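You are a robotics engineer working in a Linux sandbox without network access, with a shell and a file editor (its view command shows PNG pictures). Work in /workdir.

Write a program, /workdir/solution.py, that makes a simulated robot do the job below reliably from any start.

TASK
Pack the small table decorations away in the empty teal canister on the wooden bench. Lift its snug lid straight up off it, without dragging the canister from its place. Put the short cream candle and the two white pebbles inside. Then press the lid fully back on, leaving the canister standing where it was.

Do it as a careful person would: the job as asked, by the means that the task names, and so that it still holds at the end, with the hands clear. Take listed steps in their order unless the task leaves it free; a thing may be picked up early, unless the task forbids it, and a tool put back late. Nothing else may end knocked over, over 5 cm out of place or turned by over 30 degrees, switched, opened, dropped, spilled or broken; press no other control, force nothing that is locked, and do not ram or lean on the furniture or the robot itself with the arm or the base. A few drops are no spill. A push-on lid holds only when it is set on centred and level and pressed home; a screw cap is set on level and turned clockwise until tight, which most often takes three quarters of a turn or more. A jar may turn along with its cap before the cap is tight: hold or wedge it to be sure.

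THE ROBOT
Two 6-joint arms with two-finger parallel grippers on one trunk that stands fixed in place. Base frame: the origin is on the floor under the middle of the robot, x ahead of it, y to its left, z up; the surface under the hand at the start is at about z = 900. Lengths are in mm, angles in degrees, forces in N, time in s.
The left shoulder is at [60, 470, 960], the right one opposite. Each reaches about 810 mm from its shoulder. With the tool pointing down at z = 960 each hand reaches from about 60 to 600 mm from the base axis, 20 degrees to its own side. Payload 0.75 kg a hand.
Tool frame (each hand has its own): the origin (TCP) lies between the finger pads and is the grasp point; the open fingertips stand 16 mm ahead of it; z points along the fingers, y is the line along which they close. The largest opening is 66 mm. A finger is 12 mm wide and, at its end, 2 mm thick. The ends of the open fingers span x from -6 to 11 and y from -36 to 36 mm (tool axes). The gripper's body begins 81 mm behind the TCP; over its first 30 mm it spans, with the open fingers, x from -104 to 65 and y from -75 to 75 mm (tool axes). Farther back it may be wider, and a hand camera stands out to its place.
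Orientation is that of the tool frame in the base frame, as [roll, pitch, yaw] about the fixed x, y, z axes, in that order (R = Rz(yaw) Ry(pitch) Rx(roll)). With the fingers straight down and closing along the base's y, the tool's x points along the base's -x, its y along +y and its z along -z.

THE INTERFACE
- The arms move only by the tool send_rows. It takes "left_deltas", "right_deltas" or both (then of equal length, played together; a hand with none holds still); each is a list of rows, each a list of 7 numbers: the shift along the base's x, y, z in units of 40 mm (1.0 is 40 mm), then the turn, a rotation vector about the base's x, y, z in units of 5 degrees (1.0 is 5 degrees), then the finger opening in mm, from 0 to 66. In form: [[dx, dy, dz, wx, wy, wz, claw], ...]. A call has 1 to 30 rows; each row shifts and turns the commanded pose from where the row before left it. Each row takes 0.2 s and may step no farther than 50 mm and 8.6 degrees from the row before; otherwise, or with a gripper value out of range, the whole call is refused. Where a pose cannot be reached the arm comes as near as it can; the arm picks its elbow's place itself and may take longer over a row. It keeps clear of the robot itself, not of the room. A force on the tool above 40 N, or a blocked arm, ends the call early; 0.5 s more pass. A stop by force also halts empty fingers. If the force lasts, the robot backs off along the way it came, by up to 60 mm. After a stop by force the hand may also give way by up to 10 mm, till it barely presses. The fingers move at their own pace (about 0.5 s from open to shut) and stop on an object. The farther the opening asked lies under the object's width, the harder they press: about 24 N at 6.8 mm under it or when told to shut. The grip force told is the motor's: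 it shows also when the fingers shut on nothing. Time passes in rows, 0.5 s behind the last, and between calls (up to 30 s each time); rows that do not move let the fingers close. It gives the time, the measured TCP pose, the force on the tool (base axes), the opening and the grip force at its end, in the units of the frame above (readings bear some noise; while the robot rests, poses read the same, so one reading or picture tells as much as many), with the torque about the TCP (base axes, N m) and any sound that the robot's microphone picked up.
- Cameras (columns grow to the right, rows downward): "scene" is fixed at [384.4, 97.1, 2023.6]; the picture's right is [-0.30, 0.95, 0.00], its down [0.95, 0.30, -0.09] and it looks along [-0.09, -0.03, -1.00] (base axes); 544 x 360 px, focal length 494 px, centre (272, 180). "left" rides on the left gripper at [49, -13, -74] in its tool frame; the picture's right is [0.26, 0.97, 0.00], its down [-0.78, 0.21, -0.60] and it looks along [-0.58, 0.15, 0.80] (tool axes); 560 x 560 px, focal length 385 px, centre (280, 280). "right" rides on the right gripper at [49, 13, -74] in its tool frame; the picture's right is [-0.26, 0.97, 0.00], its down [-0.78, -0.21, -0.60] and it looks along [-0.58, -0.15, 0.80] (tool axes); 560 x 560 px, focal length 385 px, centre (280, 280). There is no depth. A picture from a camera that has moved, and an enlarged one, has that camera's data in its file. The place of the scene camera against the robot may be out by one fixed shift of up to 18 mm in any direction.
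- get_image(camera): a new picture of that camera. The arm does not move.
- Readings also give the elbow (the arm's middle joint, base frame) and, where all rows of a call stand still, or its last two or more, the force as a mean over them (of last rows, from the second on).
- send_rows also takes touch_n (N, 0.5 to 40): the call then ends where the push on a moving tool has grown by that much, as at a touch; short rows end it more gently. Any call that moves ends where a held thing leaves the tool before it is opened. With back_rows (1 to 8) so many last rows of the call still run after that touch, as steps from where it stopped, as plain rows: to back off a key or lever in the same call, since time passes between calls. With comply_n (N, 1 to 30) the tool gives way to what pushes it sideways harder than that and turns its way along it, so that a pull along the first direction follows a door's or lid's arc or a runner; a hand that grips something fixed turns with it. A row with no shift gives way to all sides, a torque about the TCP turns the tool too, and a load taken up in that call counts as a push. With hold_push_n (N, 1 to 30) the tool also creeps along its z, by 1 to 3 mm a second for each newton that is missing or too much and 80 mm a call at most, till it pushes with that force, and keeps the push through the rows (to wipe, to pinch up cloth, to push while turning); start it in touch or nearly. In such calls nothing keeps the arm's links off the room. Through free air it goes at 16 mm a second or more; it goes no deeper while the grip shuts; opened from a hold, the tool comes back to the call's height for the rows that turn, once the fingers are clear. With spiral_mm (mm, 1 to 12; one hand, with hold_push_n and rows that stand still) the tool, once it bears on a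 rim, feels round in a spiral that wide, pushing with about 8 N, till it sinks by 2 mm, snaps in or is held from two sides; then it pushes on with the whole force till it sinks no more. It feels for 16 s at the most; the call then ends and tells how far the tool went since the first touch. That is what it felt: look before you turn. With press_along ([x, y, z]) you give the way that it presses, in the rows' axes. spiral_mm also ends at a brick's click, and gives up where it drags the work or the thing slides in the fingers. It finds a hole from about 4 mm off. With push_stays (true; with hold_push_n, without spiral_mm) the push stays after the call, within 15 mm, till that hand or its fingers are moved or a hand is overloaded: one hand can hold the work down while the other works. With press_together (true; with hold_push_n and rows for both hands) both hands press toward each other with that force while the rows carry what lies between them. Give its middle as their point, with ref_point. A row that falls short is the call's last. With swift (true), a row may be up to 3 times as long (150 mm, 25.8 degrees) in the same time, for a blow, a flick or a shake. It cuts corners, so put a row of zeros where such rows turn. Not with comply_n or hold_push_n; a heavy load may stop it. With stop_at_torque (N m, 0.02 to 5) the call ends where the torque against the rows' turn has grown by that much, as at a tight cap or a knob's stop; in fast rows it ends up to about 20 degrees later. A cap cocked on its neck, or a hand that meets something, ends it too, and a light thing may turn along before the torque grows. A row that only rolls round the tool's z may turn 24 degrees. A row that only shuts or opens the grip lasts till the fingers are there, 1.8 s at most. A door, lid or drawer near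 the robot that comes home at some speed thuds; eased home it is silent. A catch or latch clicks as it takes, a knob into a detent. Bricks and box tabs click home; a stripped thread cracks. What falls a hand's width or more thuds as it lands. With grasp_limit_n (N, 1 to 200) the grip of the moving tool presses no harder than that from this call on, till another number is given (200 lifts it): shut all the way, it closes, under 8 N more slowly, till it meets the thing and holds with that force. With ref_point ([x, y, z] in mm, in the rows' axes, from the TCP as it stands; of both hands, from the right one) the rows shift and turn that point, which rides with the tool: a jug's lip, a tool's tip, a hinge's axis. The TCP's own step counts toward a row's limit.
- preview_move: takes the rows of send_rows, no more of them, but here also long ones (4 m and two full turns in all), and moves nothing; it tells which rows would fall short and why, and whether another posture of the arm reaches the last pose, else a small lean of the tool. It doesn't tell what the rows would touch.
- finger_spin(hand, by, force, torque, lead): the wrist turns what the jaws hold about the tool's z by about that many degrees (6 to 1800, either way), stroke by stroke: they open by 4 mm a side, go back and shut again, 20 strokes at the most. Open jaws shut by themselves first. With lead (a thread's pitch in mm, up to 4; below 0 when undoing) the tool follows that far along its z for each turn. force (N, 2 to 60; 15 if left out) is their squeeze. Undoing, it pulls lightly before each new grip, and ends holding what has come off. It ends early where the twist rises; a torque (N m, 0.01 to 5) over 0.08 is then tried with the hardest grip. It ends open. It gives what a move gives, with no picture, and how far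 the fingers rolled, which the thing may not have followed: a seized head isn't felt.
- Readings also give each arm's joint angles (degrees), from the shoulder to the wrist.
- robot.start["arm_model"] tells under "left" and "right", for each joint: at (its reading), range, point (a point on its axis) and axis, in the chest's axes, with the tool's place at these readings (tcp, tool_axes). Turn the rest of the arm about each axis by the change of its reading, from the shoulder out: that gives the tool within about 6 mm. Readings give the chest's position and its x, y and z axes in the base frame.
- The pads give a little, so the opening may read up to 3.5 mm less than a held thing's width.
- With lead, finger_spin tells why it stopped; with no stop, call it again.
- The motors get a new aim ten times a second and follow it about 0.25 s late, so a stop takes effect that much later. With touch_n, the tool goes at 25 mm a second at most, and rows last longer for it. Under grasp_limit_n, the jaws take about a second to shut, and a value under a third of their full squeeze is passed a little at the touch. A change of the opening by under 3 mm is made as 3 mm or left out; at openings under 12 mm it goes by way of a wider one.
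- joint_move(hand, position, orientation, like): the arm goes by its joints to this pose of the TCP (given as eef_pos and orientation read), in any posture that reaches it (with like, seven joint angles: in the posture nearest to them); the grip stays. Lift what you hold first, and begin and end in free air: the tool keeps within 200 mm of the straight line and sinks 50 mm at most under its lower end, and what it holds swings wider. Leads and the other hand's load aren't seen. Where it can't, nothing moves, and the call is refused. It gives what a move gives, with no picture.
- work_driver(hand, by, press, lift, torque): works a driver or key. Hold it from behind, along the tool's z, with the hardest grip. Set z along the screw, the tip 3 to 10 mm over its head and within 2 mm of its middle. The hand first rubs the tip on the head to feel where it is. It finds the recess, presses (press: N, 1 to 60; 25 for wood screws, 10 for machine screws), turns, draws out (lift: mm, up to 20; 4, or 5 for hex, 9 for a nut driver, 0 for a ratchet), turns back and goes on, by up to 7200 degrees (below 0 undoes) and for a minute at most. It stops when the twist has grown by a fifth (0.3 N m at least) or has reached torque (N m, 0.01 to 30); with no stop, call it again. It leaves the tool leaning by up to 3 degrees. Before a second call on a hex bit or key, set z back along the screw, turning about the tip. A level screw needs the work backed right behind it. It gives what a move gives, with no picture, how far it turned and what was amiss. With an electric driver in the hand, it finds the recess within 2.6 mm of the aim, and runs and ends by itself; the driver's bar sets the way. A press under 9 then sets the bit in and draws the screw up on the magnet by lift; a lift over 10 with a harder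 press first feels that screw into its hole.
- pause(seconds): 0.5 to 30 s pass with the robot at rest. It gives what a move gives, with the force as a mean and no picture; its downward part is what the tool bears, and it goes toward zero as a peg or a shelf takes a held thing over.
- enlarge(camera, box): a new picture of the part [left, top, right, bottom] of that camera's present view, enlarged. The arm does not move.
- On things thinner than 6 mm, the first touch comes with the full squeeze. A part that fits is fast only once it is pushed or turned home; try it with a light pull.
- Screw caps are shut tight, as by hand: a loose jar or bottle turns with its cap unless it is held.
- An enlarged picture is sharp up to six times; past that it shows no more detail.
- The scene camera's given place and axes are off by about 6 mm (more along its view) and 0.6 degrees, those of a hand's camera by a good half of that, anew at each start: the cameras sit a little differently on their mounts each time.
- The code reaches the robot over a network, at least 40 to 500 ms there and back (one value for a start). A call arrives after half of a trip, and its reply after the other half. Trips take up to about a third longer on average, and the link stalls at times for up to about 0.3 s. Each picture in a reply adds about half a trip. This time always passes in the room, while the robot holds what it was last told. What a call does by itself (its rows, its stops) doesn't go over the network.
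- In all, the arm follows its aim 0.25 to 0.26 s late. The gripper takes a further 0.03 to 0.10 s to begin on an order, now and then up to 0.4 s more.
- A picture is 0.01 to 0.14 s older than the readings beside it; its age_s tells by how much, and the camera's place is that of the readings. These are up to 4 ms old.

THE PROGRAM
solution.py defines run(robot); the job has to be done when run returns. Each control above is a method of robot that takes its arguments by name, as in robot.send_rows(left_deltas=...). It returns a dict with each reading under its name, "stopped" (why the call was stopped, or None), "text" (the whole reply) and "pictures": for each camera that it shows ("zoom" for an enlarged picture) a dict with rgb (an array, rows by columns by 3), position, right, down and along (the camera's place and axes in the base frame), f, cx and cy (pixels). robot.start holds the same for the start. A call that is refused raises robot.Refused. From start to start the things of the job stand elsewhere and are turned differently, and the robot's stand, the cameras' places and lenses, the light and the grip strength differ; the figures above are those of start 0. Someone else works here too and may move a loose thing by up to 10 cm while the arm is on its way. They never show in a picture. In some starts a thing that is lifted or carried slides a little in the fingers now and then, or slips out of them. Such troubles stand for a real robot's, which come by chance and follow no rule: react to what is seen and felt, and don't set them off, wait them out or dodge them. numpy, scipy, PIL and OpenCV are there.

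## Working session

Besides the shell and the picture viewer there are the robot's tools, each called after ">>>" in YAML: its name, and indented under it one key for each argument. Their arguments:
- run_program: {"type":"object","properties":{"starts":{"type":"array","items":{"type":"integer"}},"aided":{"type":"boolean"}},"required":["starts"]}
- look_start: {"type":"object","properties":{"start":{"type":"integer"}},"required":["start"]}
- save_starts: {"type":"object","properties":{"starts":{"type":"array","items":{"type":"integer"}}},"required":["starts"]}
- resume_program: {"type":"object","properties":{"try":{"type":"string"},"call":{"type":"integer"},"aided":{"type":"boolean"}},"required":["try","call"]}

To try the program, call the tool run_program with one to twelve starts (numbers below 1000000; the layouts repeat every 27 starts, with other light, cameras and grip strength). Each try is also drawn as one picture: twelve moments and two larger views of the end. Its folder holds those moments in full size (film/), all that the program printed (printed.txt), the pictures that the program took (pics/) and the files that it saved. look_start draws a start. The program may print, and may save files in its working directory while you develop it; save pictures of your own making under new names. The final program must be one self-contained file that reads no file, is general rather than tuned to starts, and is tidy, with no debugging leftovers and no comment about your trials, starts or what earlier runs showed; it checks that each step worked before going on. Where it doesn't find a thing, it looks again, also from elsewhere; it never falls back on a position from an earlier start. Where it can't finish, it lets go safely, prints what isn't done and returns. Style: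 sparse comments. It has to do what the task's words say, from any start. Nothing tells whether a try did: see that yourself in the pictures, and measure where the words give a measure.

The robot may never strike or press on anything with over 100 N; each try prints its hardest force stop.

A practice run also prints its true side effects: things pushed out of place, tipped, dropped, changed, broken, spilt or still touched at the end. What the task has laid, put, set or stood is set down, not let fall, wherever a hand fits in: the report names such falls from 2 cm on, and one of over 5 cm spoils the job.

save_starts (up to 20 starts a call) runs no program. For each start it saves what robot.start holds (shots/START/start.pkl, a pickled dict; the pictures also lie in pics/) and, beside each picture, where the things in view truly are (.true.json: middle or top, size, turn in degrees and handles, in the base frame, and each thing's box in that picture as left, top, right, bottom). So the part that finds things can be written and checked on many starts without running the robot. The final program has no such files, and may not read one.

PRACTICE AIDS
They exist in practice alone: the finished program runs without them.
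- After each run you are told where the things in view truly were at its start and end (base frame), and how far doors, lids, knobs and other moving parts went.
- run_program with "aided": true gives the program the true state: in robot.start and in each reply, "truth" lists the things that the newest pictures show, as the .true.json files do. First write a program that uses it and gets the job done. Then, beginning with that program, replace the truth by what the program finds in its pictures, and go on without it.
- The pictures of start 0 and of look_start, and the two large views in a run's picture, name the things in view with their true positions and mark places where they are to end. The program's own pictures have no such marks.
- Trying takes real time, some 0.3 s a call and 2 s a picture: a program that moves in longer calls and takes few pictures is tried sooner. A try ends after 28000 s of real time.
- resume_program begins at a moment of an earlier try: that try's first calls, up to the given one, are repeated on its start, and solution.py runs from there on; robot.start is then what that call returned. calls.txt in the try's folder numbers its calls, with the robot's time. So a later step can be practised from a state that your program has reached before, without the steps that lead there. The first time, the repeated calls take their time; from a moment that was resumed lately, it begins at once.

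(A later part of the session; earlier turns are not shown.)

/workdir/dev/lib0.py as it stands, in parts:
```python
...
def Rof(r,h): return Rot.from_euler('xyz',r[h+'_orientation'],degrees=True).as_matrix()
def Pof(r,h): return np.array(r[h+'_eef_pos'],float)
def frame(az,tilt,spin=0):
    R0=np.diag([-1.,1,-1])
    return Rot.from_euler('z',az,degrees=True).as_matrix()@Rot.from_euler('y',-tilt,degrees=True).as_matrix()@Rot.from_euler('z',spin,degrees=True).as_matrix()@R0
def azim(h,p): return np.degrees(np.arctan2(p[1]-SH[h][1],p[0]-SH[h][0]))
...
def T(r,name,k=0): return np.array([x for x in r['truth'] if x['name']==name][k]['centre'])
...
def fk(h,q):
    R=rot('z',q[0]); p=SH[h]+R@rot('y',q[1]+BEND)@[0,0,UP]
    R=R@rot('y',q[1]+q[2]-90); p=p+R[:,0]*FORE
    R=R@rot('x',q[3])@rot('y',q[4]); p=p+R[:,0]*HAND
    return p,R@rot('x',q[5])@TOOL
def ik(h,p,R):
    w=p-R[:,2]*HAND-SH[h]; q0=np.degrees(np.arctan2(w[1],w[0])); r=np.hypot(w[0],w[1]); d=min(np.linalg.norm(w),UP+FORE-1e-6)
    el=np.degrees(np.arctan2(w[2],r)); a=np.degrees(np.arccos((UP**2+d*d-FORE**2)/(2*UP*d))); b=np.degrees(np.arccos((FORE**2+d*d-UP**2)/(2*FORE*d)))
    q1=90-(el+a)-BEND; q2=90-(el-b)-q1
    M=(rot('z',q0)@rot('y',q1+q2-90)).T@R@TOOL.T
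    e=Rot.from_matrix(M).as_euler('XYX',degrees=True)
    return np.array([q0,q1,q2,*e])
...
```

```bash
cd /workdir; cat >> dev/lib0.py <<'E'
PLAY=np.array([.2,.88,.48,.13,.32,.13]);SAG=np.array([0,-.3,-.5,0,.1,0])
class Arm2:
    def __init__(s,robot,h):
        s.rb=robot;s.h=h;s.r=robot.start;s.g=66;s.play=np.zeros(6);s.read(s.r)
    def read(s,r):
        s.r=r;s.p=Pof(r,s.h);s.R=Rof(r,s.h);s.q=ik(s.h,s.p,s.R)
    def send(s,qs,g=None,hold=0,dead=.04,**kw):
        s.g=s.g if g is None else g
        rows=[];q=s.q.copy();play=s.play.copy();c0=c=q+SAG+play;p,R=fk(s.h,c)
        for qn in qs:
            mv=abs(qn-q)>dead
            play=np.where(mv,np.sign(qn-q)*PLAY,play);q=np.where(mv,qn,q)
            c=q+SAG+play;pn,Rn=fk(s.h,c)
            rows.append([*map(float,(pn-p)/40),*map(float,Rot.from_matrix(Rn@R.T).as_rotvec(degrees=True)/5),float(s.g)]);p,R=pn,Rn
        rows+=[[0,0,0,0,0,0,float(s.g)]]*hold
        s.read(s.rb.send_rows(**{s.h+'_deltas':rows},**kw))
        s.play=np.clip(c-SAG-s.q,-PLAY,PLAY)
    def go(s,p=None,R=None,g=None,step=25,rstep=5,hold=0,tol=None,tag='',**kw):
        p=s.p if p is None else np.array(p,float);R=s.R if R is None else R
        d=p-s.p;w=Rot.from_matrix(R@s.R.T).as_rotvec(degrees=True)
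        n=min(30-hold,max(1,int(np.ceil(max(np.linalg.norm(d)/step,np.linalg.norm(w)/rstep)))))
        qs=[ik(s.h,s.p+d*k/n,Rot.from_rotvec(w*k/n,degrees=True).as_matrix()@s.R) for k in range(1,n+1)]
        s.send(qs,g,hold,**kw)
        errs=[s.p-p]
        for k in range(5 if tol else 0):
            if np.linalg.norm(s.p-p)<tol or s.r['stopped']:break
            s.send([qs[-1]]);errs.append(s.p-p)
        r=s.r;h=s.h
        if tag is not None: print(tag,h,'t',r['time'],'to',p,'err',*errs,'rerr',Rot.from_matrix(s.R@R.T).as_rotvec(degrees=True),'F',r[h+'_force'],'w',r[h+'_grip_width'],r[h+'_finger_force'],r['stopped'] or '',r.get('sound',''))
        return r
E
cat > dev/e4.py <<'E'
import pickle
def run(robot):
    log=[];p=robot.start['pictures']['scene']
    def px(c):
        d=np.array(c)-p['position'];return p['cx']+p['f']*(d@p['right'])/(d@p['along']),p['cy']+p['f']*(d@p['down'])/(d@p['along'])
    zs=[]
    for y in (-400,-200,0,200):
        u,v=px([430,y,900]);u=int(np.clip(u,100,444));v=int(np.clip(v,66,294))
        zs.append(robot.enlarge(camera='scene',box=[u-100,v-66,u+100,v+66])['pictures']['zoom'])
    A=Arm2(robot,'right');c=T(robot.start,'canister')
    def shot(tag):
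        log.append((tag,A.p,A.R,A.q,robot.get_image(camera='right')['pictures']['right']))
    for (x,y,z,t,sp) in [(400,-350,1080,0,0),(400,-350,1000,0,0),(400,-350,1080,0,0),(450,-350,1080,0,0),(400,-350,1080,0,0),(400,-300,1080,0,0),(400,-350,1080,0,0),(400,-350,1080,20,0),(400,-350,1080,0,0),(400,-350,1080,0,40),(400,-350,1080,0,0),(400,-350,1080,0,-40),(400,-350,1080,0,90),(330,-300,1040,0,0),(500,-300,1040,10,0),(c[0],c[1]-120,1130,20,0),(c[0],c[1],1130,25,0),(c[0],c[1],1100,20,0),(c[0],c[1],1130,25,0),(400,60,1100,45,0),(400,90,1000,30,0)]:
        P=np.array([x,y,z]);A.go(P,frame(azim('right',P),t,sp),tol=.6);shot((x,y,z,t,sp))
    pickle.dump((robot.start,zs,log),open('log.pkl','wb'))
E
cat dev/lib0.py dev/e4.py > solution.py
```

```text
(no output)
```

>>> run_program:
  starts: [15]
  aided: true

```text
start 15: the program ran to its end; ended at 141 s after 129 calls; force stops 0; side effects: none; picture: runs/007_start15/film.png
truly, at the start (base frame, mm): canister middle [338.0, -116.0, 967.0], turned -165.0 degrees; candle middle [417.0, 99.0, 934.0], turned -123.0 degrees; pebble middle [351.0, 71.0, 910.0], turned 40.0 degrees; pebble middle [435.0, 214.0, 911.0], turned -167.0 degrees; lid middle [338.0, -116.0, 1043.0], turned -165.0 degrees; ramekin middle [590.0, -550.0, 923.0], turned -90.0 degrees; dip dish middle [580.0, 570.0, 915.0], turned -90.0 degrees; fifth drink can ring pull middle [595.0, 702.0, 1014.0], turned to -0.0 degrees (shut 0.0, open 100.0); drink can middle [590.0, 700.0, 958.0], turned -70.0 degrees; sponge middle [590.0, -680.0, 916.0]; dinner plate middle [650.0, 370.0, 912.0], turned -90.0 degrees
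truly, at the end (base frame, mm): canister middle [338.0, -116.0, 967.0], turned -165.0 degrees; candle middle [417.0, 99.0, 934.0], turned -123.0 degrees; pebble middle [351.0, 71.0, 910.0], turned 40.0 degrees; pebble middle [435.0, 214.0, 911.0], turned -167.0 degrees; lid middle [338.0, -116.0, 1043.0], turned -165.0 degrees; beef patty middle [602.0, -45.0, 913.0], turned -90.0 degrees; sausage middle [650.0, 89.0, 916.0]; sausage middle [656.0, 126.0, 916.0]; meat tray middle [650.0, 40.0, 912.0], turned -88.0 degrees; sausage middle [656.0, 52.0, 916.0]; sausage middle [650.0, 163.0, 916.0]; beef patty middle [702.0, -45.0, 913.0], turned -40.0 degrees; dinner plate middle [650.0, 370.0, 912.0], turned -90.0 degrees; dip dish middle [580.0, 570.0, 915.0], turned -90.0 degrees; fifth drink can ring pull middle [595.0, 702.0, 1014.0], turned to -0.0 degrees (shut 0.0, open 100.0); tongs middle [705.0, -190.0, 915.0], turned 5.0 degrees
truly, parts that move: fifth drink can ring pull turns from 0 (shut) to 100 (open) degrees: -0 at the start, -0 to -0 on the way, -0 at the end
 [0.2 0.3 0.1] rerr [0.  0.2 0.4] F [16.7, 5.3, 8.6] w 66.0 0.1  
 right t 53.7 to [ 400. -350. 1080.] err [-1.7 -0.5  2.2] [-0.3 -0.1  0.9] [-0.1 -0.4 -2.7] [ 0.1  1.3 -0.4] [ 0.2 -0.2  1. ] [ 0.1 -0.1  0.6] rerr [-0. -0. -0.] F [13.8, 2.7, 7.7] w 66.0 0.1  
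 right t 61.0 to [ 400. -350. 1080.] err [ 0.7  0.6 -2.3] [ 0.9 -0.6  0.3] [0.8 0.  0.6] [-0.6 -0.3 -0.5] [-0.8 -0.1 -0.7] [ 0.4 -0.5  0.6] rerr [ 0.1  0.1 -0.1] F [-15.5, -4.4, -10.2] w 66.0 0.2  
 right t 68.4 to [ 400. -350. 1080.] err [ 0.6 -0.1  0.9] [0.4 0.3 0.9] [-0.1 -0.1 -1.1] [-0.9  0.5 -1.2] [-0.2  0.1 -0.3] rerr [-0.2  0.2 -0.2] F [-8.3, -2.8, -4.2] w 66.0 0.0  
 right t 72.4 to [ 400. -350. 1080.] err [ 0.5 -1.4  0. ] [-0.3  0.1 -0.2] rerr [-0.   0.3 -0.1] F [-14.1, -4.3, -10.0] w 66.0 0.0  
 right t 75.3 to [ 400. -350. 1080.] err [0.5 0.1 0. ] rerr [-0.3  0.   0.2] F [11.9, 5.0, 3.1] w 66.0 0.0  
 right t 86.9 to [ 400. -350. 1080.] err [-1.9 -0.7  0.6] [ 0.7 -0.4 -1.4] [ 0.8  0.2 -2.7] [ 0.1 -0.8  0. ] [ 0.  -0.2  0.8] [-0.1  0.2  1. ] rerr [ 0.  -0.1 -0.1] F [3.5, 1.3, -1.0] w 66.0 0.0  
 right t 95.4 to [ 330. -300. 1040.] err [0.7 1.5 3.2] [-1.3  0.9  0.4] [-0.1 -0.9 -1.5] [ 0.3  0.1 -1.8] [ 0.1  0.3 -0.3] rerr [0.1 0.2 0. ] F [2.5, 0.5, -6.4] w 66.0 0.1  
 right t 103.1 to [ 500. -300. 1040.] err [ 1.4  0.3 -4. ] [ 2.3  0.9 -4.2] [-1.1 -0.1 -0.4] [ 0.8 -1.5 -0.3] [ 0.8 -1.  -0.1] [-0.7  0.1  1.8] rerr [ 0.  0. -0.] F [-15.0, -7.2, -7.6] w 66.0 0.1  
 right t 108.0 to [ 338. -236. 1130.] err [-1.  -0.3  5.5] [-1.5 -0.3 -1.5] [ 0.   0.2 -0.2] rerr [ 0.1  0.2 -0.1] F [-0.7, 0.6, -7.3] w 66.0 0.1  
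 right t 115.6 to [ 338. -116. 1130.] err [ 0.7 -0.3 -2.6] [ 0.   1.2 -1. ] [ 0.5  0.2 -0.7] [0.5 0.2 0.9] [-2.2 -0.5 -0.6] [0.8 2.2 0.8] rerr [0.2 0.1 0.2] F [-3.5, -4.6, -1.3] w 66.0 0.1  
 right t 122.4 to [ 338. -116. 1100.] err [-0.6 -0.8  0. ] [-0.5  0.3 -2.3] [ 0.   1.  -0.6] [0.9 0.4 0.5] [-0.4  0.1 -1. ] [-0.3 -0.7 -1.1] rerr [ 0.1 -0.1  0.1] F [-8.6, -8.8, -7.4] w 66.0 0.0  
 right t 129.2 to [ 338. -116. 1130.] err [0.  1.4 0.4] [1.4 0.6 3.9] [-1.   0.   0.5] [-0.7 -0.8 -0.2] [0.  0.7 1. ] [0.7 1.5 0.2] rerr [ 0.1 -0.3  0.1] F [11.7, 14.1, 9.8] w 66.0 0.0  
 right t 137.2 to [ 400.   60. 1100.] err [-0.9  0.3 -4.1] [ 0.6  1.3 -2.1] [ 2.1 -0.1 -1. ] [-0.2  0.5 -3.9] [-0.4  0.9 -1.6] [-0.4  0.4  5.7] rerr [ 0.3 -0.3 -0.1] F [5.3, 6.8, -0.6] w 66.0 0.1  
 right t 140.7 to [ 400.   90. 1000.] err [-2.8 -2.8  5.9] [ 0.   0.3 -0.1] rerr [0.  0.1 0.1] F [-18.2, -27.3, -8.8] w 66.0 0.1
```

```bash
cd /workdir; cat > dev/a4.py <<'E'
exec(open('dev/lib0.py').read())
import pickle,cv2,sys
from PIL import Image
start,zs,log=pickle.load(open('runs/007_start15/log.pkl','rb'))
def cam(p): return np.array(p['position'],float),np.array([p['right'],p['down'],p['along']]).T
def plan(p,x0,y0,nx,ny,res,C=None,M=None):
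    if C is None:C,M=cam(p)
    X,Y=np.meshgrid(x0+res*np.arange(nx),y0+res*np.arange(ny),indexing='ij')
    d=(np.stack([X,Y,np.full_like(X,900.)],-1)-C)@M
    u=p['cx']-.5+p['f']*d[...,0]/d[...,2];v=p['cy']-.5+p['f']*d[...,1]/d[...,2]
    u[d[...,2]<=0]=-99
    return cv2.remap(p['rgb'],u.astype('f4'),v.astype('f4'),cv2.INTER_LINEAR)
if __name__=='__main__':
    a=np.zeros((400,900,3),'u1')
    for z in zs:
        b=plan(z,220,-600,400,900,1.);a=np.where(b.sum(2,keepdims=True)>0,b,a)
    Image.fromarray(np.vstack([a]+[plan(log[k][-1],220,-600,400,900,1.) for k in (0,1,20)])).save('dev/v.png')
E
python3 dev/a4.py
```

```text
(no output)
```

View /workdir/dev/v.png

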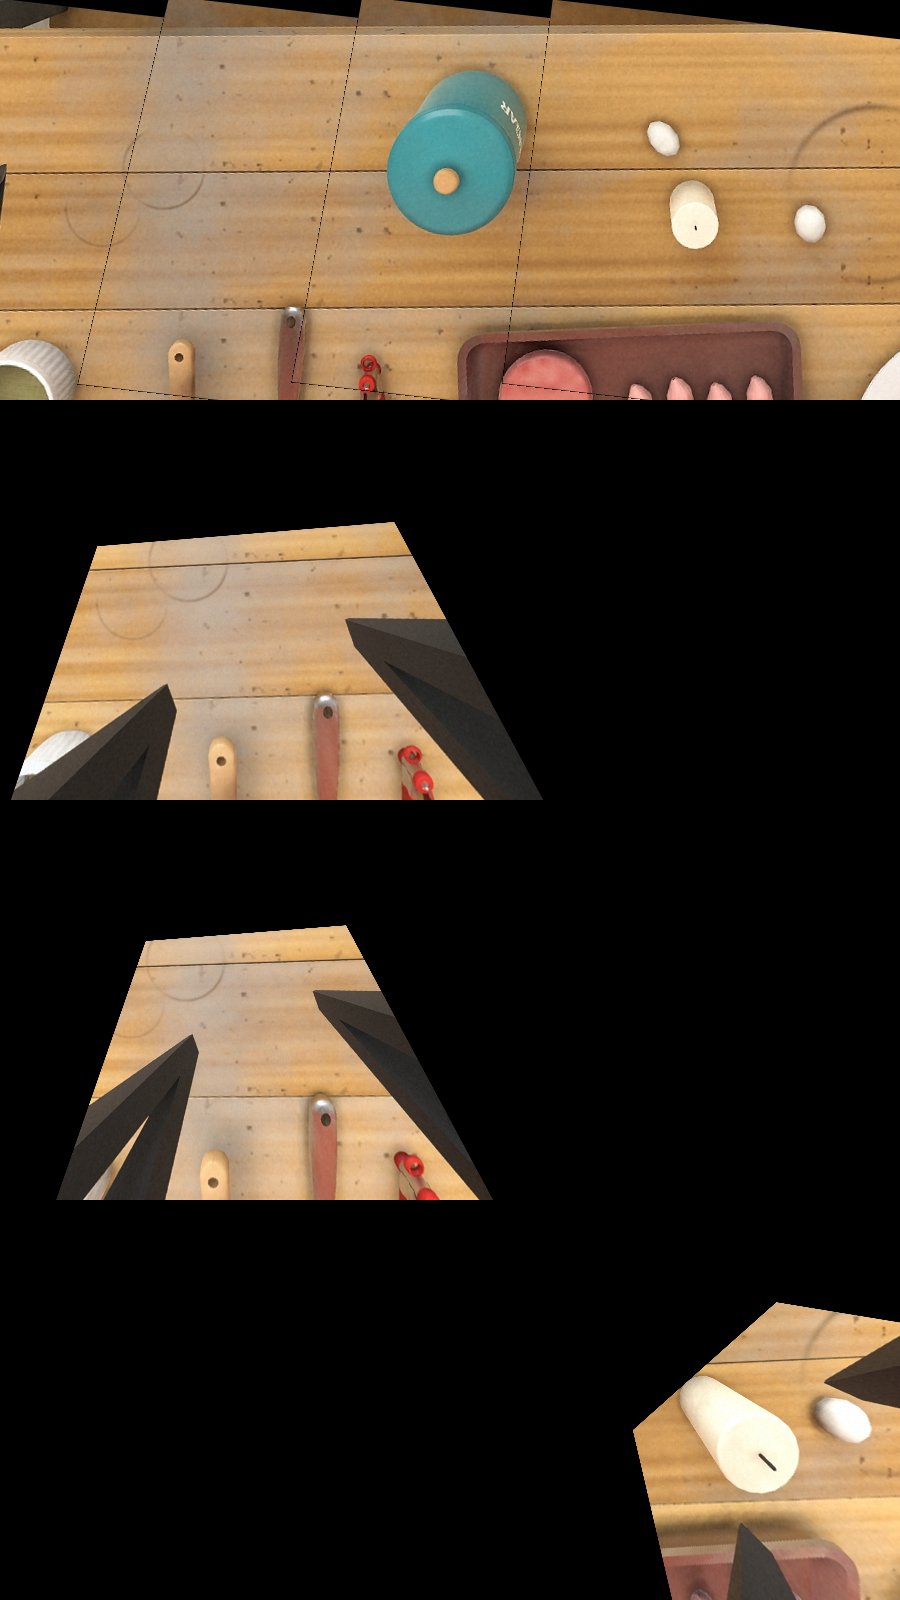

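```bash
cd /workdir; cat > dev/a5.py <<'E'
exec(open('dev/a4.py').read().split("if __name__")[0])
from scipy.optimize import least_squares
X0,Y0,NX,NY=220,-620,420,1000
def tex(im):
    f=im.astype('f4');r,g,b=f[...,0],f[...,1],f[...,2]
    wood=((r>g)&(g>b*.97)&(r>70)&(g>.6*r)).astype('u1')
    wood=cv2.morphologyEx(wood,cv2.MORPH_CLOSE,np.ones((5,5),'u1'));wood=cv2.erode(wood,np.ones((5,5),'u1')).astype('f4')
    L=np.log(r+g+10)
    bl=lambda s:cv2.GaussianBlur(L*wood,(0,0),s)/(cv2.GaussianBlur(wood,(0,0),s)+1e-3)
    return np.clip(bl(1.)-bl(4),-.08,.08)*wood,wood
T0=np.zeros((NX,NY),'f4');W0=T0.copy()
for z in zs:
    t,w=tex(plan(z,X0,Y0,NX,NY,1.));m=cv2.erode(w,np.ones((9,9)))>0;T0[m]=t[m];W0[m]=1
def register(p,verbose=False):
    C,M=cam(p);C0,M0=C,M
    for S,thr in ((45,3.),(8,1.2),(3,.8)):
        t,w=tex(plan(p,X0,Y0,NX,NY,1.,C,M));H=16;src=[];dst=[]
        for i in range(H,NX-H,10):
            for j in range(H,NY-H,10):
                if w[i-H:i+H+1,j-H:j+H+1].mean()<.9:continue
                a,b=max(i-H-S,0),max(j-H-S,0)
                s=cv2.matchTemplate(T0[a:i+H+S+1,b:j+H+S+1],t[i-H:i+H+1,j-H:j+H+1],cv2.TM_CCOEFF_NORMED)
                k,l=np.unravel_index(s.argmax(),s.shape)
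                if s[k,l]<.5 or not(0<k<s.shape[0]-1 and 0<l<s.shape[1]-1):continue
                ck=2*s[k,l]-s[k-1,l]-s[k+1,l];cl=2*s[k,l]-s[k,l-1]-s[k,l+1]
                if min(ck,cl)<.02:continue
                src.append((i+X0,j+Y0));dst.append((a+k+H+X0+(s[k+1,l]-s[k-1,l])/2/ck,b+l+H+Y0+(s[k,l+1]-s[k,l-1])/2/cl))
        src,dst=np.array(src,float),np.array(dst)
        if len(src)<8:return None
        Hm,inl=cv2.findHomography(src,dst,cv2.RANSAC,thr);inl=inl.ravel()>0
        rays=(np.c_[src,np.full(len(src),900)]-C)@M
        def res(x,k):
            d=rays[k]@(Rot.from_rotvec(x[3:]).as_matrix()@M).T;c=C+x[:3]
            return (c[:2]+d[:,:2]*((900-c[2])/d[:,2:])-dst[k]).ravel()
        o=least_squares(res,np.zeros(6),args=(inl,),loss='soft_l1',f_scale=.5,x_scale=[1,1,1,.005,.005,.005])
        C=C+o.x[:3];M=Rot.from_rotvec(o.x[3:]).as_matrix()@M
    cov=np.linalg.inv(o.jac.T@o.jac)*np.mean(o.fun**2)
    return C,M,inl.sum(),len(inl),np.sqrt(np.mean(o.fun**2)),np.sqrt(np.diag(cov))*[1,1,1,57,57,57]
if __name__=='__main__':
  for tag,P,R,q,p in log:
    o=register(p)
    if o is None: print(tag,None);continue
    C0,M0=cam(p);C,M=o[:2];dR=M@M0.T
    tcp=C+dR@(P-C0)
    print(np.array(tag),'dC',C-C0,'dtcp',tcp-P,'rot',Rot.from_matrix(dR).as_rotvec(degrees=True),'tool',R.T@Rot.from_matrix(dR).as_rotvec(degrees=True),o[2],o[3],'%.2f'%o[4],o[5][[2,3]].round(2))
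E
time python3 dev/a5.py
```

```text
[ 400 -350 1080    0    0] dC [  8.1 -10.8   4.7] dtcp [  8.3 -16.1   4.7] rot [-2.3 -0.1 -2.6] tool [2.2 0.7 2.6] 426 442 0.19 [0.1 0. ]
[ 400 -350 1000    0    0] dC [  7.4 -11.6   3. ] dtcp [  7.8 -16.2   3.1] rot [-2.2 -0.2 -2.1] tool [2.2 0.5 2. ] 279 292 0.19 [0.1 0. ]
[ 400 -350 1080    0    0] dC [  7.9 -10.9   4.5] dtcp [  8.2 -16.1   4.5] rot [-2.3 -0.1 -2.6] tool [2.2 0.6 2.6] 412 436 0.17 [0.1 0. ]
[ 450 -350 1080    0    0] dC [  9.3 -10.3   4.5] dtcp [  9.1 -15.5   4.3] rot [-2.2  0.1 -2.6] tool [2.1 0.8 2.6] 311 329 0.21 [0.1 0. ]
[ 400 -350 1080    0    0] dC [  7.6 -10.5   4.6] dtcp [  7.9 -15.8   4.7] rot [-2.3 -0.2 -2.6] tool [2.2 0.6 2.6] 416 440 0.19 [0.1 0. ]
[ 400 -300 1080    0    0] dC [ 7.4 -9.6  4.3] dtcp [  8.4 -14.7   4.3] rot [-2.2 -0.4 -2.6] tool [2.2 0.7 2.6] 414 441 0.22 [0.1 0. ]
[ 400 -350 1080    0    0] dC [  7.7 -10.7   4.6] dtcp [  8.1 -15.9   4.6] rot [-2.3 -0.2 -2.6] tool [2.2 0.6 2.6] 410 429 0.16 [0.1 0. ]
[ 400 -350 1080   20    0] dC [  7.9 -11.8   5.2] dtcp [  8.1 -15.6   4.6] rot [-1.2  0.3 -2.2] tool [1.7 0.7 1.8] 355 381 0.20 [0.1 0. ]
[ 400 -350 1080    0    0] dC [  8.1 -10.6   4.7] dtcp [  8.4 -15.9   4.7] rot [-2.3 -0.1 -2.6] tool [2.2 0.7 2.6] 409 437 0.17 [0.1 0. ]
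[ 400 -350 1080    0   40] dC [  7.9 -12.    6. ] dtcp [  9.6 -16.4   4.8] rot [-2.2 -0.2 -2.5] tool [1.3 1.8 2.5] 575 584 0.25 [0.1 0. ]
[ 400 -350 1080    0    0] dC [  7.7 -10.6   4.6] dtcp [  8.  -15.8   4.7] rot [-2.3 -0.2 -2.6] tool [2.2 0.6 2.6] 417 439 0.17 [0.1 0. ]
[ 400 -350 1080    0  -40] dC [ 6.9 -9.5  2.1] dtcp [  6.  -14.4   3.7] rot [-2.5 -0.4 -2.6] tool [ 2.1 -1.3  2.6] 445 484 0.24 [0.1 0. ]
[ 400 -350 1080    0   90] dC [  8.5 -12.    5.9] dtcp [ 11.1 -14.6   4. ] rot [-2.2 -0.3 -2.5] tool [-0.5  2.1  2.5] 663 684 0.27 [0. 0.]
[ 330 -300 1040    0    0] dC [  6.3 -11.    3.6] dtcp [  7.8 -15.6   3.7] rot [-2.2 -0.7 -2.2] tool [2.2 0.5 2.3] 510 525 0.22 [0.1 0. ]
[ 500 -300 1040   10    0] dC [ 8.8 -9.9  3.1] dtcp [  9.  -14.2   2.7] rot [-1.6  0.1 -2.4] tool [1.8 0.7 2.1] 105 130 0.19 [0.1 0.1]
[ 338. -236. 1130.   20.    0.] dC [ 6.6 -8.7  5.5] dtcp [  8.2 -12.7   4.8] rot [-1.2 -0.  -2.6] tool [1.8 0.8 2.2] 356 374 0.19 [0.1 0. ]
[ 338. -116. 1130.   25.    0.] dC [ 3.9 -5.7  2.2] dtcp [ 6.4 -9.   1.7] rot [-0.9 -0.3 -2.6] tool [1.8 0.6 2. ] 188 199 0.25 [0.1 0. ]
[ 338. -116. 1100.   20.    0.] dC [ 4.8 -7.2  2. ] dtcp [  7.2 -10.4   1.6] rot [-1.  -0.4 -2.5] tool [1.7 0.6 2. ] 148 157 0.22 [0.1 0. ]
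[ 338. -116. 1130.   25.    0.] dC [ 4.3 -6.3  2.3] dtcp [ 6.8 -9.6  1.7] rot [-0.9 -0.2 -2.5] tool [1.7 0.6 2. ] 173 192 0.23 [0.1 0. ]
[ 400   60 1100   45    0] dC [ 2.6 -2.3  0.7] dtcp [ 4.5 -4.3 -0.5] rot [-0.5  0.6 -1.8] tool [1.2 0.7 1.4] 172 179 0.20 [0.2 0. ]
[ 400   90 1000   30    0] dC [ 2.1 -3.8 -2.2] dtcp [ 4.7 -6.5 -2.8] rot [-0.7 -0.2 -2.4] tool [1.7 0.5 1.8] 127 144 0.25 [0.1 0. ]
real	0m13.473s
user	0m13.284s
sys	0m0.449s
```

```bash
cd /workdir; cat > dev/a6.py <<'E'
exec(open('dev/a5.py').read().split("if __name__")[0])
D=[]
for tag,P,R,q,p in log:
    o=register(p);C0,M0=cam(p);C,M=o[:2];dR=M@M0.T
    D.append((q,P,R,np.r_[C+dR@(P-C0)-P,Rot.from_matrix(dR).as_rotvec(degrees=True)]))
pickle.dump(D,open('dev/D.pkl','wb'))
E
python3 dev/a6.py; cat > dev/a7.py <<'E'
exec(open('dev/lib0.py').read())
import pickle
np.set_printoptions(precision=2)
D=pickle.load(open('dev/D.pkl','rb'))
def feats(h,q):
    p,R=fk(h,q);J=[]
    for j in range(6):
        d=np.zeros(6);d[j]=.01;a,B=fk(h,q+d);J.append(np.r_[a-p,Rot.from_matrix(B@R.T).as_rotvec(degrees=True)]*100)
    J=np.array(J).T;I=np.eye(3);Z=np.zeros((3,3));r=p-[400,0,900]
    lever=-J[2]*57.3/400
    return np.hstack([J*2,J[:,1:5]*lever[1:5]*2,np.vstack([I*15,Z]),np.vstack([np.cross(I,r).T*.7/57.3,I*.7]),np.r_[r*.01,0,0,0][:,None],np.vstack([R*5,Z]),np.vstack([Z,R*3])])
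F=[feats('right',d[0]) for d in D];Y=[d[3] for d in D];w=1/np.array([.4,.4,.4,.1,.1,.1])
def fit(ix):
    A=np.vstack([F[i]*w[:,None] for i in ix]);b=np.concatenate([Y[i]*w for i in ix])
    return np.linalg.solve(A.T@A+np.eye(A.shape[1]),A.T@b)
print(fit(range(len(D))))
for k in range(len(D)):
    print(k,'loo',Y[k]-F[k]@fit([i for i in range(len(D)) if i!=k]),'causal',Y[k]-F[k]@fit(range(k)) if k else '')
E
python3 dev/a7.py
cat > dev/a8.py <<'E'
import pickle,cv2,numpy as np
from PIL import Image
T=[]
for h in('right','left'):
  row=[]
  for i in range(0,20,3):
    s=pickle.load(open(f'shots/{i}/start.pkl','rb'));im=s['pictures'][h]['rgb'];row.append(im[150:330,90:470])
  T.append(np.vstack(row))
Image.fromarray(np.hstack(T)).save('dev/v.png')
E
python3 dev/a8.py
```

```text
Traceback (most recent call last):
  File "/workdir/dev/a6.py", line 1, in <module>
    exec(open('dev/a5.py').read().split("if __name__")[0])
    ~~~~^^^^^^^^^^^^^^^^^^^^^^^^^^^^^^^^^^^^^^^^^^^^^^^^^^
  File "<string>", line 1
    exec(open('dev/a4.py').read().split("
                                        ^
SyntaxError: unterminated string literal (detected at line 1)
Traceback (most recent call last):
  File "/workdir/dev/a7.py", line 4, in <module>
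    D=pickle.load(open('dev/D.pkl','rb'))
                  ~~~~^^^^^^^^^^^^^^^^^^
FileNotFoundError: [Errno 2] No such file or directory: 'dev/D.pkl'
```

View /workdir/dev/v.png

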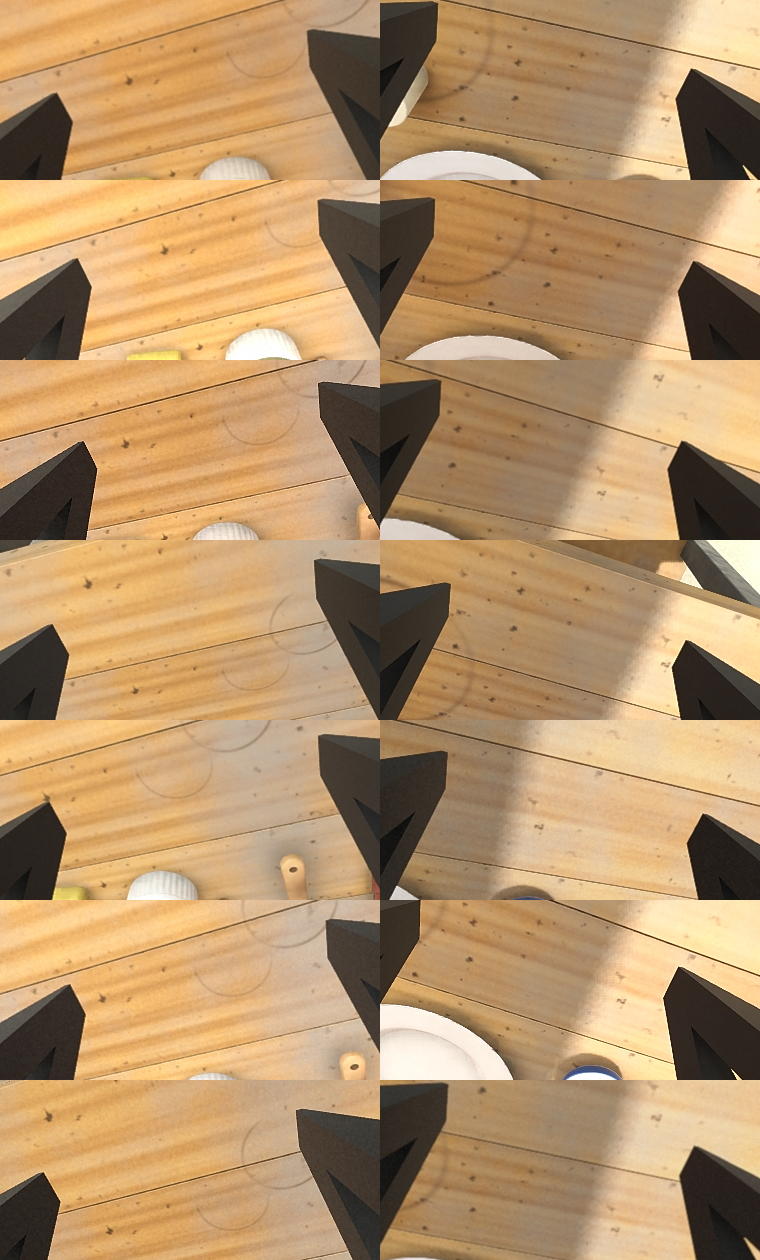

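```bash
cd /workdir/; sed -i '1s/.*/from a4 import */' dev/a5.py; sed -i '1s/.*/from a5 import */' dev/a6.py; python3 dev/a6.py; python3 dev/a7.py
cat > dev/a8.py <<'E'
exec(open('dev/lib0.py').read())
import pickle,cv2
np.set_printoptions(precision=2)
def corners(im,h):
    if h=='left': im=im[:,::-1]
    v=cv2.GaussianBlur(im.max(2).astype('f4'),(0,0),.7)
    v=cv2.resize(v,None,fx=3,fy=3,interpolation=cv2.INTER_LINEAR)
    m=cv2.morphologyEx((v<105).astype('u1'),cv2.MORPH_OPEN,cv2.getStructuringElement(cv2.MORPH_ELLIPSE,(9,9)))
    out=[]
    for (u0,u1,v0,v1),dirs in (((90,200,200,330),((.2,-1),(1,-.15))),((360,470,140,260),((-.65,-.75),(-1,.25)))):
        n,l,st,_=cv2.connectedComponentsWithStats(m[v0*3:v1*3,u0*3:u1*3]);k=1+st[1:,4].argmax()
        P=(np.argwhere(l==k)[:,::-1]+.5)/3+[u0,v0]
        for d in dirs:
            s=P@np.array(d);out.append(P[s>s.max()-.3].mean(0))
    out=np.array(out)
    if h=='left': out[:,0]=560-out[:,0]
    return out
for h in('right','left'):
  A=[]
  for i in range(20):
    s=pickle.load(open(f'shots/{i}/start.pkl','rb'));p=s['pictures'][h]
    c=corners(p['rgb'],h);R=Rof(s,h);P=Pof(s,h)
    M=R.T@np.array([p['right'],p['down'],p['along']]).T;C=R.T@(p['position']-P)
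    d=np.c_[(c-280)/p['f'],np.ones(4)]@M.T
    X=C+d*((16-C[2])/d[:,2:]);A.append(X[:,:2].ravel())
    if i<8:print(h,i,p['f'],C,M[:,2],c.ravel().round(0))
  A=np.array(A);print(np.median(A,0),A.mean(0),A.std(0))
E
python3 dev/a8.py
```

```text
[ 0.32  0.51 -0.23 -0.92  0.16  0.52 -0.07  0.01 -0.06 -0.15  0.35 -0.48  0.18 -0.38 -0.33  0.38  1.64  0.34 -0.37 -0.07  0.01 -0.01  0.78]
0 loo [ 0.26 -0.1   0.17 -0.04  0.1  -0.03] causal 
1 loo [ 0.12  0.33 -0.03  0.01 -0.09  0.05] causal [-0.64 -0.17 -1.44  0.07 -0.17  0.31]
2 loo [ 0.09 -0.07 -0.05 -0.    0.05 -0.02] causal [-0.11  0.02  0.05 -0.    0.04 -0.01]
3 loo [ 0.82 -0.1   0.27  0.01  0.28  0.03] causal [0.51 1.43 0.65 0.05 0.18 0.05]
4 loo [-0.15  0.22  0.18 -0.06  0.02 -0.04] causal [-0.31  0.26  0.2  -0.06 -0.03 -0.04]
5 loo [ 0.2   0.03  0.3   0.01  0.04 -0.  ] causal [-0.6   0.36  0.02  0.05 -0.02  0.  ]
6 loo [-0.03  0.04  0.16 -0.06  0.01 -0.01] causal [-0.08  0.01  0.09 -0.05 -0.03 -0.  ]
7 loo [-0.18 -0.11  0.56 -0.04  0.14  0.05] causal [0.55 0.15 0.13 0.13 0.04 0.11]
8 loo [ 0.34  0.09  0.17 -0.07  0.06 -0.02] causal [ 0.23  0.11  0.08 -0.06  0.02 -0.01]
9 loo [-0.21 -0.45  0.27  0.07  0.    0.07] causal [ 1.83 -1.11  0.16  0.44  0.25  0.07]
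10 loo [-0.04  0.15  0.18 -0.05  0.02 -0.01] causal [-0.19  0.14 -0.02 -0.03 -0.02 -0.01]
11 loo [-1.09  0.57 -0.9  -0.21 -0.35 -0.03] causal [-1.43  0.44 -1.02 -0.13 -0.36 -0.02]
12 loo [-0.87  0.05 -0.6   0.04 -0.33  0.1 ] causal [-0.87 -0.16 -0.66  0.16 -0.36  0.09]
13 loo [ 0.09  0.12 -0.17  0.1  -0.14  0.06] causal [-0.08  0.41 -0.35  0.06 -0.04  0.03]
14 loo [ 0.21 -0.45  0.29  0.12  0.21  0.04] causal [-0.53 -0.64  0.54  0.22  0.02  0.03]
15 loo [ 0.27  0.1   0.91 -0.01  0.14 -0.06] causal [-0.11  0.72  0.13  0.06  0.09 -0.05]
16 loo [-0.64  0.52 -0.73  0.12 -0.1  -0.06] causal [-1.34  0.5  -1.61  0.2  -0.2  -0.05]
17 loo [ 0.31 -0.7  -0.44  0.19 -0.    0.01] causal [ 0.42 -0.82 -0.44  0.2  -0.03  0.01]
18 loo [-0.21 -0.24 -0.79  0.12 -0.05 -0.04] causal [-0.18 -0.14 -0.61  0.09 -0.08 -0.04]
19 loo [-0.05  0.65  0.55 -0.21  0.08 -0.02] causal [ 0.09  0.61  1.38 -0.16  0.01 -0.04]
20 loo [ 0.29 -0.23  0.15  0.09 -0.15 -0.05] causal [ 0.29 -0.23  0.15  0.09 -0.15 -0.05]
right 0 385.0 [ 47.66  13.01 -73.33] [-0.58 -0.15  0.8 ] [146. 244. 162. 272. 399. 181. 401. 217.]
right 1 385.0 [ 48.89  13.78 -72.96] [-0.58 -0.15  0.8 ] [156. 241. 171. 269. 409. 182. 410. 217.]
right 2 385.0 [ 47.56  13.86 -72.95] [-0.58 -0.15  0.8 ] [137. 250. 154. 279. 397. 187. 399. 223.]
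right 3 385.0 [ 49.46  13.16 -72.87] [-0.58 -0.15  0.8 ] [167. 230. 181. 257. 410. 171. 411. 205.]
right 4 385.0 [ 49.11  13.27 -72.98] [-0.58 -0.15  0.8 ] [147. 229. 164. 260. 426. 161. 426. 200.]
right 5 385.0 [ 49.27  12.22 -72.8 ] [-0.58 -0.15  0.8 ] [160. 233. 175. 260. 399. 173. 401. 206.]
right 6 385.0 [ 49.54  13.1  -72.77] [-0.58 -0.15  0.8 ] [173. 232. 186. 259. 409. 174. 411. 207.]
right 7 385.0 [ 47.78  13.43 -72.63] [-0.58 -0.15  0.8 ] [156. 241. 171. 269. 401. 182. 402. 216.]
[  7.37 -32.81  -1.9  -32.76   7.63  32.76  -1.69  32.49] [  7.33 -33.43  -2.16 -33.33   7.43  32.77  -2.08  32.53] [2.25 3.45 2.38 3.47 2.16 2.33 2.28 2.33]
left 0 385.0 [ 49.05 -13.2  -73.77] [-0.58  0.15  0.8 ] [402. 220. 387. 249. 147. 154. 146. 191.]
left 1 385.0 [ 48.09 -12.58 -73.87] [-0.58  0.15  0.8 ] [422. 229. 405. 258. 161. 164. 159. 201.]
left 2 385.0 [ 48.29 -13.57 -73.47] [-0.58  0.15  0.8 ] [402. 236. 387. 264. 157. 174. 156. 209.]
left 3 385.0 [ 48.27 -12.48 -74.05] [-0.58  0.15  0.8 ] [404. 232. 389. 261. 144. 170. 143. 206.]
left 4 385.0 [ 48.37 -12.44 -73.89] [-0.58  0.15  0.8 ] [398. 232. 384. 260. 147. 170. 146. 205.]
left 5 385.0 [ 48.57 -12.38 -73.75] [-0.58  0.15  0.8 ] [404. 224. 389. 252. 150. 160. 150. 196.]
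left 6 385.0 [ 48.22 -12.57 -73.69] [-0.58  0.15  0.8 ] [392. 232. 378. 259. 150. 171. 149. 205.]
left 7 385.0 [ 48.39 -13.51 -73.94] [-0.58  0.15  0.8 ] [397. 241. 381. 271. 136. 179. 135. 216.]
[  7.4   31.51  -2.02  31.44   7.43 -33.99  -1.93 -33.68] [  7.29  32.29  -2.19  32.19   7.55 -33.8   -2.02 -33.53] [3.37 3.2  3.47 3.22 3.43 2.57 3.48 2.6 ]
```

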